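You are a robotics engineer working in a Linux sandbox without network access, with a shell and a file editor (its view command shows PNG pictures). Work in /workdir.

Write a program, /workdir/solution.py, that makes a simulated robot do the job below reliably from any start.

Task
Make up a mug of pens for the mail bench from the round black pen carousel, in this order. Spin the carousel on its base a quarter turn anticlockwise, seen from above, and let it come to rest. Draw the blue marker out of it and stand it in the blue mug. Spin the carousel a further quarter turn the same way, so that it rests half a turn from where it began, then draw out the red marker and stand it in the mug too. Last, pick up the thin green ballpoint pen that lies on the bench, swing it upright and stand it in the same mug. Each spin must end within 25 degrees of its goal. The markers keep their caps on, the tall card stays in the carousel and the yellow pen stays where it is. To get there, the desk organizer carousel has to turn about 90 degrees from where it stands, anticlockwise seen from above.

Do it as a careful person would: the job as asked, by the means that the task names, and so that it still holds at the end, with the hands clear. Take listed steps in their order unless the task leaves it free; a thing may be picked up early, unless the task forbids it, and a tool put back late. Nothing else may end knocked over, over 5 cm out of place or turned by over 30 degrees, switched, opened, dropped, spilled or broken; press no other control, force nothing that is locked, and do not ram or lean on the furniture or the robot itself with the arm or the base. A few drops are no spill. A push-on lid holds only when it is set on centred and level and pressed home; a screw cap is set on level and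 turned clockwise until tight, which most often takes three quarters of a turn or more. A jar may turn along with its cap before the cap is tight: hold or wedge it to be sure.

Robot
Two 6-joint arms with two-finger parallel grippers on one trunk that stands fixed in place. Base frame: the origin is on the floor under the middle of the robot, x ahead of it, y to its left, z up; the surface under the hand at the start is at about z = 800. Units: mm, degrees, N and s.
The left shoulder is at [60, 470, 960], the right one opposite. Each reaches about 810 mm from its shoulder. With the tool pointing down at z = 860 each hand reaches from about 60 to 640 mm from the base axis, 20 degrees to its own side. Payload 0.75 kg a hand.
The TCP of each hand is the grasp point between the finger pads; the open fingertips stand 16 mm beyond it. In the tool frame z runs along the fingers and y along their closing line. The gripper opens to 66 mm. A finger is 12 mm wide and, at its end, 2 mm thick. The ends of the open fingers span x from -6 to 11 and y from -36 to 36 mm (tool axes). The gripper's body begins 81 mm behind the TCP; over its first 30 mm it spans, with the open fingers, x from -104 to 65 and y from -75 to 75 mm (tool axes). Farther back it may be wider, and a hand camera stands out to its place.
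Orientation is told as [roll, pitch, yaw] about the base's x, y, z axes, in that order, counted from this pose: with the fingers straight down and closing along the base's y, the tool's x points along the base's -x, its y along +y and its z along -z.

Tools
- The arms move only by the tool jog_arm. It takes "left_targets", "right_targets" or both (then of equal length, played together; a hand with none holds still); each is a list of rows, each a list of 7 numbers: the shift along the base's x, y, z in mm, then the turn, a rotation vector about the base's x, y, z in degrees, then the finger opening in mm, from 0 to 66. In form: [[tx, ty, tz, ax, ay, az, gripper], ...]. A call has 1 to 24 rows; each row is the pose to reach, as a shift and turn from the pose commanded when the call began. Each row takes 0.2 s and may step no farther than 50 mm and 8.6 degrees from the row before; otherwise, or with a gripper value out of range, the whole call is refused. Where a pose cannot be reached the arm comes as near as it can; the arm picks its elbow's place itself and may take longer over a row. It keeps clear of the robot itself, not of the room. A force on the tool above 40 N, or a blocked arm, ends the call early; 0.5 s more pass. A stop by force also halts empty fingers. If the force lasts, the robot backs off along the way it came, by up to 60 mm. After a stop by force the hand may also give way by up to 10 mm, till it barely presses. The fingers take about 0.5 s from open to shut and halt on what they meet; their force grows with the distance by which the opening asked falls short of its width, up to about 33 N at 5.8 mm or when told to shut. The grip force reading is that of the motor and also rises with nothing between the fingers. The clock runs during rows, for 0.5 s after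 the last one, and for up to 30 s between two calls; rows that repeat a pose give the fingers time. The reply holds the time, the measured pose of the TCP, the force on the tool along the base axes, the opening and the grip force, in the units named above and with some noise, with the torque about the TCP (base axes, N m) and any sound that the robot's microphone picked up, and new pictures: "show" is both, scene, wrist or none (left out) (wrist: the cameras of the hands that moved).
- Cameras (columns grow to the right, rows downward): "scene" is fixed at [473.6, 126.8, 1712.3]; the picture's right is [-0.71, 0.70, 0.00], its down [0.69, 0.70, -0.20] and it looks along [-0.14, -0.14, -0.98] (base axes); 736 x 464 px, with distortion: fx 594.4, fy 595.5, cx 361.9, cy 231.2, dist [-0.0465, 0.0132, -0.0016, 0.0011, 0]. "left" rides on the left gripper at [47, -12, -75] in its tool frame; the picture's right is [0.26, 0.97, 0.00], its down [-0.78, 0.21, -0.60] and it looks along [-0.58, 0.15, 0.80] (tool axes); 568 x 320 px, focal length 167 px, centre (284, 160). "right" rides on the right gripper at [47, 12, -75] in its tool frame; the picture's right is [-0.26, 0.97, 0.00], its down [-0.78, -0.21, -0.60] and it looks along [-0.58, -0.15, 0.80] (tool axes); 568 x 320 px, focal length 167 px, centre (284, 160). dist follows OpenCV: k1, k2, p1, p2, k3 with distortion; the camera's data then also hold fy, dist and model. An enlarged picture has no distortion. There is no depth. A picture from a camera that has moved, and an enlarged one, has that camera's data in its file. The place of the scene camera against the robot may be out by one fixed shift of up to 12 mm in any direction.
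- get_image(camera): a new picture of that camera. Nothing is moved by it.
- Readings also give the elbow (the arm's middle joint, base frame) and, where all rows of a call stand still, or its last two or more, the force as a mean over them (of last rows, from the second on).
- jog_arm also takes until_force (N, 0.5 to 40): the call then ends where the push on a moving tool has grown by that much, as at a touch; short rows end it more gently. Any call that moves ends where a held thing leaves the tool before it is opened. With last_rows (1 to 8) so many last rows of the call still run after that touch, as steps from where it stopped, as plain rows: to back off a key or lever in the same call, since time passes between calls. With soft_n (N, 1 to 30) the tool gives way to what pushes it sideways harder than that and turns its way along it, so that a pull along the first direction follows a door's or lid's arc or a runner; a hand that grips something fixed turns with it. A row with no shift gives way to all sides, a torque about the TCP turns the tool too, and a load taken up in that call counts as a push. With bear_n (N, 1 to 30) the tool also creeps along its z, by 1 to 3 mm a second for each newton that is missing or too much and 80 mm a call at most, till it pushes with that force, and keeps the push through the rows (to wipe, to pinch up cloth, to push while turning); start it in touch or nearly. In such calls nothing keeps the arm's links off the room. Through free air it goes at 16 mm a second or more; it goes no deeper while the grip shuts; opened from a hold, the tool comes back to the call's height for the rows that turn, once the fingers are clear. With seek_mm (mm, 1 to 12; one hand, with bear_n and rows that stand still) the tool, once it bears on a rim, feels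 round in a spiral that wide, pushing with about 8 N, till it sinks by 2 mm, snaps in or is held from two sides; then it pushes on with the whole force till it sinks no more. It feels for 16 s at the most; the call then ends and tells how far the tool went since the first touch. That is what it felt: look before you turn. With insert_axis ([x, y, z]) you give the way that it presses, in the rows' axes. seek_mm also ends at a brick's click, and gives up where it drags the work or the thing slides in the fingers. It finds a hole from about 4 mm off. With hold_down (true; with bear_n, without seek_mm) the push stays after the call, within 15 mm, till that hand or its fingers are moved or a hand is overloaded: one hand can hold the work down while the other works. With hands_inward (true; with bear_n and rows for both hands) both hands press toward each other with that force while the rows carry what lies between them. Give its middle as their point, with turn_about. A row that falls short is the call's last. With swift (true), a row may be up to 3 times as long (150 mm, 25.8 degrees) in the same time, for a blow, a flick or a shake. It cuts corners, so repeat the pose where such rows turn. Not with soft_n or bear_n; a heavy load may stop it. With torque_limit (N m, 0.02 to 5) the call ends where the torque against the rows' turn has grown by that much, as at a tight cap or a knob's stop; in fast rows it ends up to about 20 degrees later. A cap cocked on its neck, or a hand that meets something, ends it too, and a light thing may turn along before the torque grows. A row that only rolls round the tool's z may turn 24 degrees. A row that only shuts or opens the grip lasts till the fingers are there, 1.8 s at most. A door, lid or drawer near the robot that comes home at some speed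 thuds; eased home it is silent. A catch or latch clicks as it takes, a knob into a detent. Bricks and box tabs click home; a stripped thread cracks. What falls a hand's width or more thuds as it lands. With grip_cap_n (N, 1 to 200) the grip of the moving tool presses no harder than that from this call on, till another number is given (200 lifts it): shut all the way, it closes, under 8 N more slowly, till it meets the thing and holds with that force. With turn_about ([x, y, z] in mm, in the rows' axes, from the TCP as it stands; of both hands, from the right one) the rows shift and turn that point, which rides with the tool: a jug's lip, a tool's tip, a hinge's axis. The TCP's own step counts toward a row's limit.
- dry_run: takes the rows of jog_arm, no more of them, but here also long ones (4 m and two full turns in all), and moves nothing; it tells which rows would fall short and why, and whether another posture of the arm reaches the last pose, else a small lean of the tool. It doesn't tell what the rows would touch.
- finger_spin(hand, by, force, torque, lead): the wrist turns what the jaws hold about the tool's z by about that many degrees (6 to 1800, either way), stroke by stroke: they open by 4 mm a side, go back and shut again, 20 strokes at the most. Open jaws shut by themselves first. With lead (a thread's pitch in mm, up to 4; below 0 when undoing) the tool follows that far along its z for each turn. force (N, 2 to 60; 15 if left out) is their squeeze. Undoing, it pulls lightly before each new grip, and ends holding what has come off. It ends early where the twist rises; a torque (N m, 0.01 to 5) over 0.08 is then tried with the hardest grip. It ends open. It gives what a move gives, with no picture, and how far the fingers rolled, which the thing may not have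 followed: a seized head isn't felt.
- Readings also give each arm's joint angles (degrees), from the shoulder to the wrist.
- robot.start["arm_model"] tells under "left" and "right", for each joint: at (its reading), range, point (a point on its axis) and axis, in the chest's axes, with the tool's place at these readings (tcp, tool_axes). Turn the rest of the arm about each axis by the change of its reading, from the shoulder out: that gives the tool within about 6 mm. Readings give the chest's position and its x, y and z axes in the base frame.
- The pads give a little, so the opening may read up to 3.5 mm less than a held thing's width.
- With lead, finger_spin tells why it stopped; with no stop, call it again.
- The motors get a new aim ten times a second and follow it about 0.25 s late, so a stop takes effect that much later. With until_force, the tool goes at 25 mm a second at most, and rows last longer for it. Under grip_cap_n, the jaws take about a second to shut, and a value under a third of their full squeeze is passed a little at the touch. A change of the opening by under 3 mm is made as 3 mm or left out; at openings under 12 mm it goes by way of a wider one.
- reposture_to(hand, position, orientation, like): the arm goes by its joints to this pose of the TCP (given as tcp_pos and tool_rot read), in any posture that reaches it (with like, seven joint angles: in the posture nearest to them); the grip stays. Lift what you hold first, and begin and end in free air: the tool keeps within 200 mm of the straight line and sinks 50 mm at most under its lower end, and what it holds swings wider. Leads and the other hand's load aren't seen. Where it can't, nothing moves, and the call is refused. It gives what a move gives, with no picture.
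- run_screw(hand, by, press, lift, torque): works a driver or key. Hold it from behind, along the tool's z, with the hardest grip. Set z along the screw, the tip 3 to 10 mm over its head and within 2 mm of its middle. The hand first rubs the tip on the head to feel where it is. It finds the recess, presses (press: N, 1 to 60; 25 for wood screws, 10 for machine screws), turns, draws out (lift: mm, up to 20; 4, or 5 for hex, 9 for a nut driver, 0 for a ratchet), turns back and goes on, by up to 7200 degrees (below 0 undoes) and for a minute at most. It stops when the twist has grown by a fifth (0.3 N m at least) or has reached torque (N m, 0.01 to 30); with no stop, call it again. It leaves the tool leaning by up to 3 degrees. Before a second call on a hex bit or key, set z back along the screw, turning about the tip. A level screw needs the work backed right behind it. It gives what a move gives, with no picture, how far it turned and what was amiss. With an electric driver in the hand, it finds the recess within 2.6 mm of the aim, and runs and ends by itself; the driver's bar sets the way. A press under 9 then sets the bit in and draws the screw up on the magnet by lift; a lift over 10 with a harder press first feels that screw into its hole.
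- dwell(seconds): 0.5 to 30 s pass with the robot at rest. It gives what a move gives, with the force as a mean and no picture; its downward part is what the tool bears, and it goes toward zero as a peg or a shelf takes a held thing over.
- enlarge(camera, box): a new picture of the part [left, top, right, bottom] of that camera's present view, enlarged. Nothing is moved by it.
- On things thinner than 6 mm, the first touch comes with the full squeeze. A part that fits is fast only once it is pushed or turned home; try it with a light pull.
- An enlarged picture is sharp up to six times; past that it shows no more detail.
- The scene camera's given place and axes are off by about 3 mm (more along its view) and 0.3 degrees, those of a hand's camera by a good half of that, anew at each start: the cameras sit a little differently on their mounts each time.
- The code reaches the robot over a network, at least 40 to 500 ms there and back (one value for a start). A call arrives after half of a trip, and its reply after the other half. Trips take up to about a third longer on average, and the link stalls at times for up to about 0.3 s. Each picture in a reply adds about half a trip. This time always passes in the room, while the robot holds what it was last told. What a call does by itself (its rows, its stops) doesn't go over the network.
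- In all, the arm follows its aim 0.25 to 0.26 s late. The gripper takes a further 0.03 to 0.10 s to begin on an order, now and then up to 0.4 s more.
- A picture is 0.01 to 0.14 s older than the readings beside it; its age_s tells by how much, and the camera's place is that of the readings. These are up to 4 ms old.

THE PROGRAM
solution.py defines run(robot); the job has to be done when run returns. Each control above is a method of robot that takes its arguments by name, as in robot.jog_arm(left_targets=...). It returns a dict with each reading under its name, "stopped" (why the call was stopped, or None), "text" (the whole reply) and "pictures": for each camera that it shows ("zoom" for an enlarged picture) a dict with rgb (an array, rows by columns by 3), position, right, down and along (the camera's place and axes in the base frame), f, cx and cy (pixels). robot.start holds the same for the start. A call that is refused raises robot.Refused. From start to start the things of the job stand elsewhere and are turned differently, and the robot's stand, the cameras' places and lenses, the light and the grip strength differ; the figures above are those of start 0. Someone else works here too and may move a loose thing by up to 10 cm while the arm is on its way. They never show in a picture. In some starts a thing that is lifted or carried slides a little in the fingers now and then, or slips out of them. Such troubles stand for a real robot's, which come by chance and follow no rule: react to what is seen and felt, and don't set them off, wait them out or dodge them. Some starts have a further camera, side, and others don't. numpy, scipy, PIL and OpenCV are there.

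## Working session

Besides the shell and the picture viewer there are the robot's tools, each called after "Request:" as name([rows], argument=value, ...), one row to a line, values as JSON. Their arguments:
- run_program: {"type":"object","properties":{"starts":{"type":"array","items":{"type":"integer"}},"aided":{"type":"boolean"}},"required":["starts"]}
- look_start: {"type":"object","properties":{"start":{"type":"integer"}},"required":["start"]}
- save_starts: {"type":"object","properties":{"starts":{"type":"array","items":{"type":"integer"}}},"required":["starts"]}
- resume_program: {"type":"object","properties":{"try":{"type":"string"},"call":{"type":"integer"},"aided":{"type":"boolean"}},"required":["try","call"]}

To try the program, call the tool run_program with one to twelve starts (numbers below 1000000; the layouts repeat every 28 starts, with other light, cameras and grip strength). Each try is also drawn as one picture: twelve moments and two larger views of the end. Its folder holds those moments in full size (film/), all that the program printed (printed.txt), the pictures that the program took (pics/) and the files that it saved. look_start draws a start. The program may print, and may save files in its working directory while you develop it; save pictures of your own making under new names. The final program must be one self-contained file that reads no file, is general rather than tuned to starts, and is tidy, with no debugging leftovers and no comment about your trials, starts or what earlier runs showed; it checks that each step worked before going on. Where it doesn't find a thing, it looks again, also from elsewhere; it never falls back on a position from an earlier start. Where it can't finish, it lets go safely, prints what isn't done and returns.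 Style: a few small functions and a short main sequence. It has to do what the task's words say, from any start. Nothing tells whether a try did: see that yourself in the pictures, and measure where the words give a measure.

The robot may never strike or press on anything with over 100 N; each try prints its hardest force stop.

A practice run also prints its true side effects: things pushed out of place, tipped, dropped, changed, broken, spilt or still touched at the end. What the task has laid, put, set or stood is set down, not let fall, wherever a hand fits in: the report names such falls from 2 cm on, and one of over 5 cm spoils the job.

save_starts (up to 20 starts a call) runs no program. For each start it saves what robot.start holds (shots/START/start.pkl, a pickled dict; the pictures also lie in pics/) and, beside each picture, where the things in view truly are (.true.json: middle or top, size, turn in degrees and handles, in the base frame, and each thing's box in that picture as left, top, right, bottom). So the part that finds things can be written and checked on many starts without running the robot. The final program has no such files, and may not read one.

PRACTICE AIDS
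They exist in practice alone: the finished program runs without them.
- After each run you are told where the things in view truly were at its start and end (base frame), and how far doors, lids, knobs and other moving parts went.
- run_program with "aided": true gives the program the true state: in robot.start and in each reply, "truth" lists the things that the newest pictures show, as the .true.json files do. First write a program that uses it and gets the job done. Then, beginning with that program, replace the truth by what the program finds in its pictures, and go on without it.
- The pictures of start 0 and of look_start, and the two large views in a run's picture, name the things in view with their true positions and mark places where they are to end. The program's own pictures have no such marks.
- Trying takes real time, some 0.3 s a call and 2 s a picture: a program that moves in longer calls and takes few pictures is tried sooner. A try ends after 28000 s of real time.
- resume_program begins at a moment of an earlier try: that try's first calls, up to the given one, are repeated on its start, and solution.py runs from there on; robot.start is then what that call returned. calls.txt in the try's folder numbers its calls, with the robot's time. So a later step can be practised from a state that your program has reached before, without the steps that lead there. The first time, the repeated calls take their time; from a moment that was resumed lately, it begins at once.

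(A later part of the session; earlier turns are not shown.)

View /workdir/runs/028_start709955/film.png

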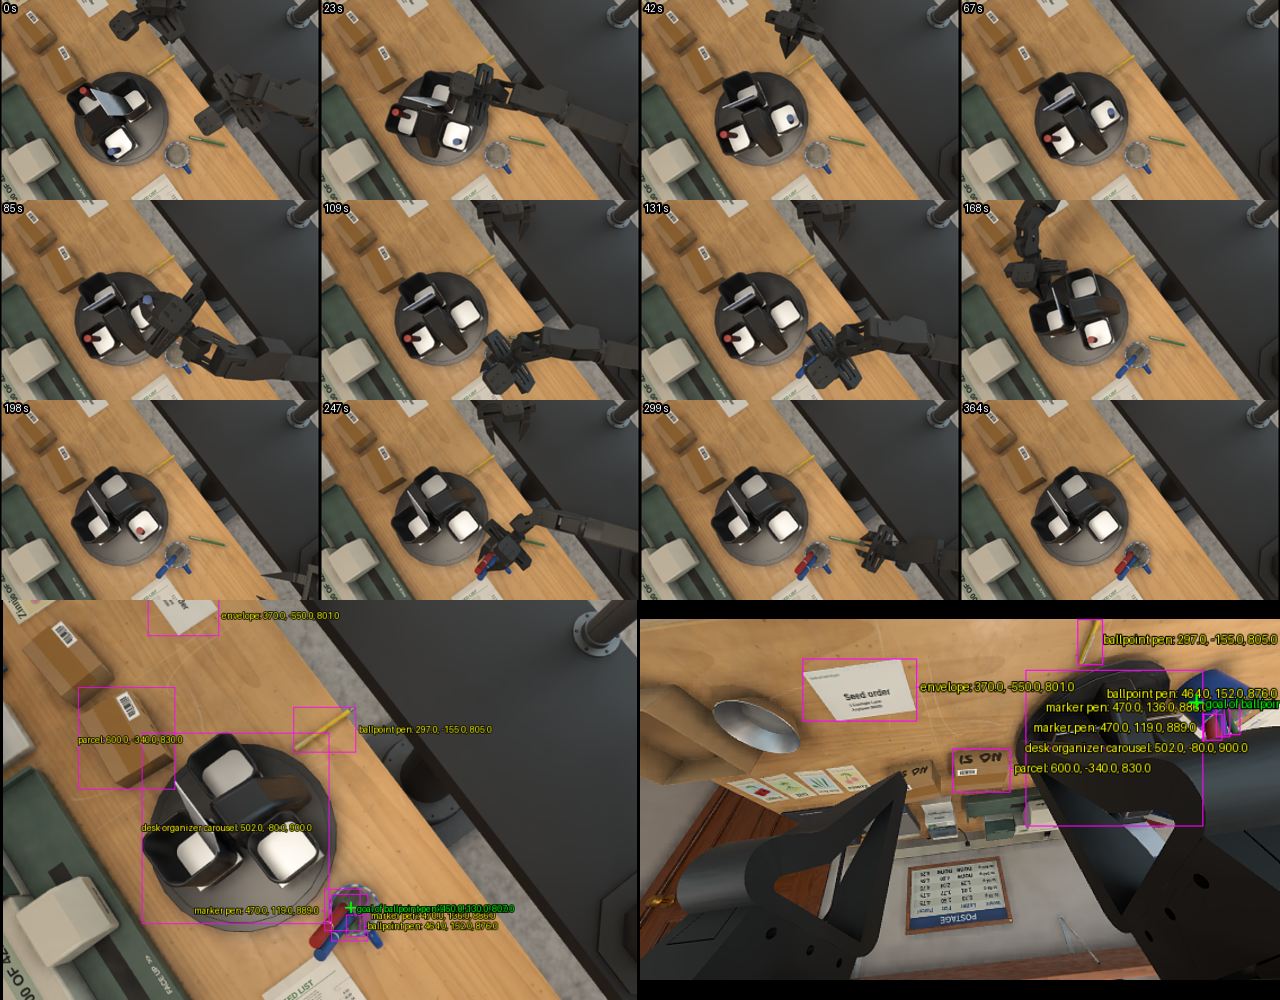

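View /workdir/runs/027_start361314/film.png

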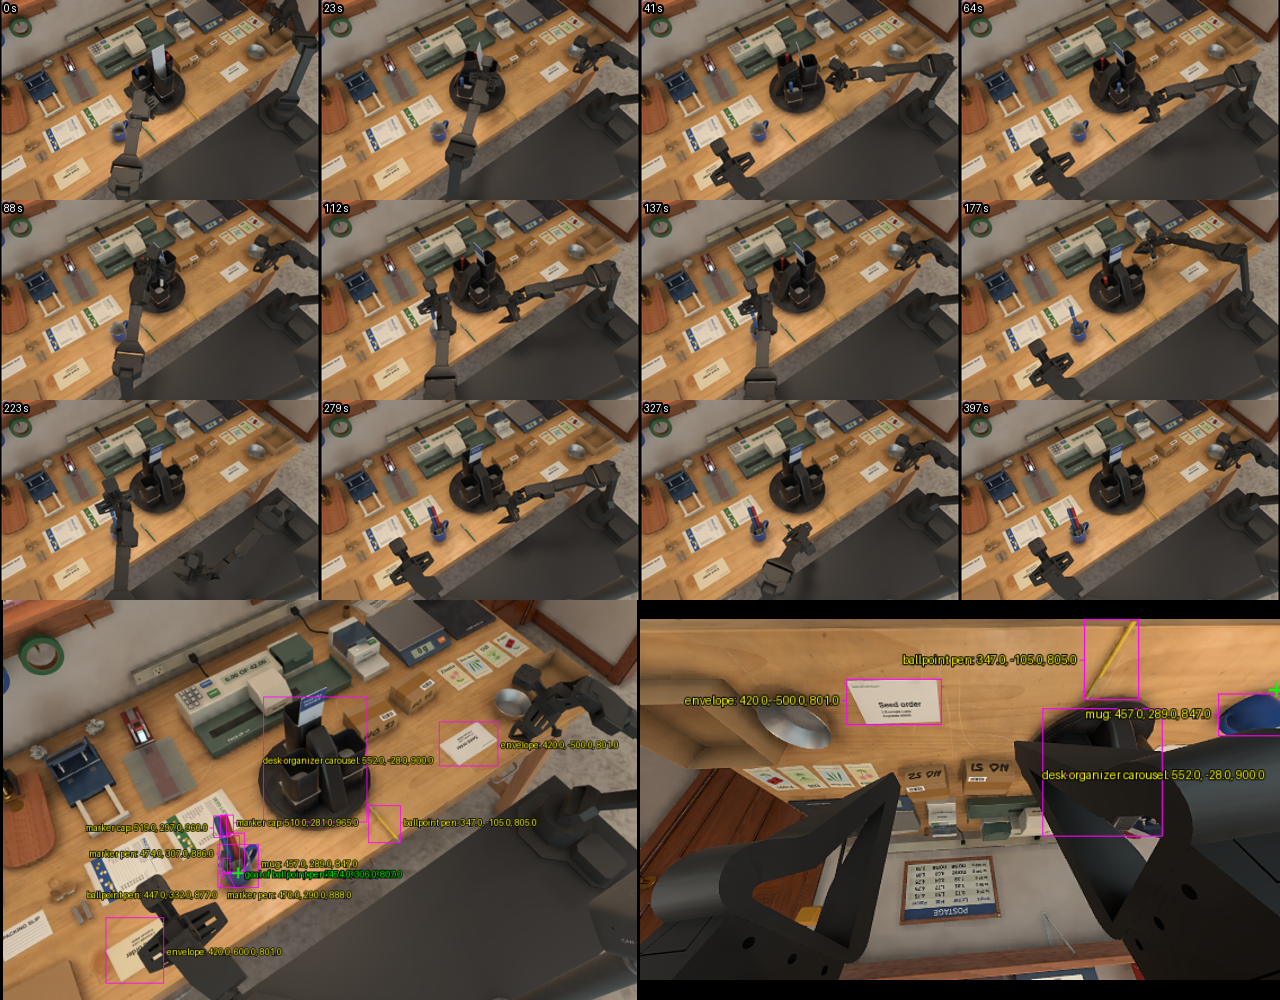

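```bash
cd /workdir && md5sum solution.py && ls runs/028_start709955/pics | tail -14; grep -nE "open\(|pickle|truth|import " solution.py
```

```text
22f6e8a610f5645211b03afe69c0678b  solution.py
259_zoom.json
259_zoom.png
260_zoom.json
260_zoom.png
261_zoom.json
261_zoom.png
263_zoom.json
263_zoom.png
265_zoom.json
265_zoom.png
267_zoom.json
267_zoom.png
268_zoom.json
268_zoom.png
7:from collections import namedtuple
9:import cv2
10:import numpy as np
11:from scipy.spatial.transform import Rotation
```

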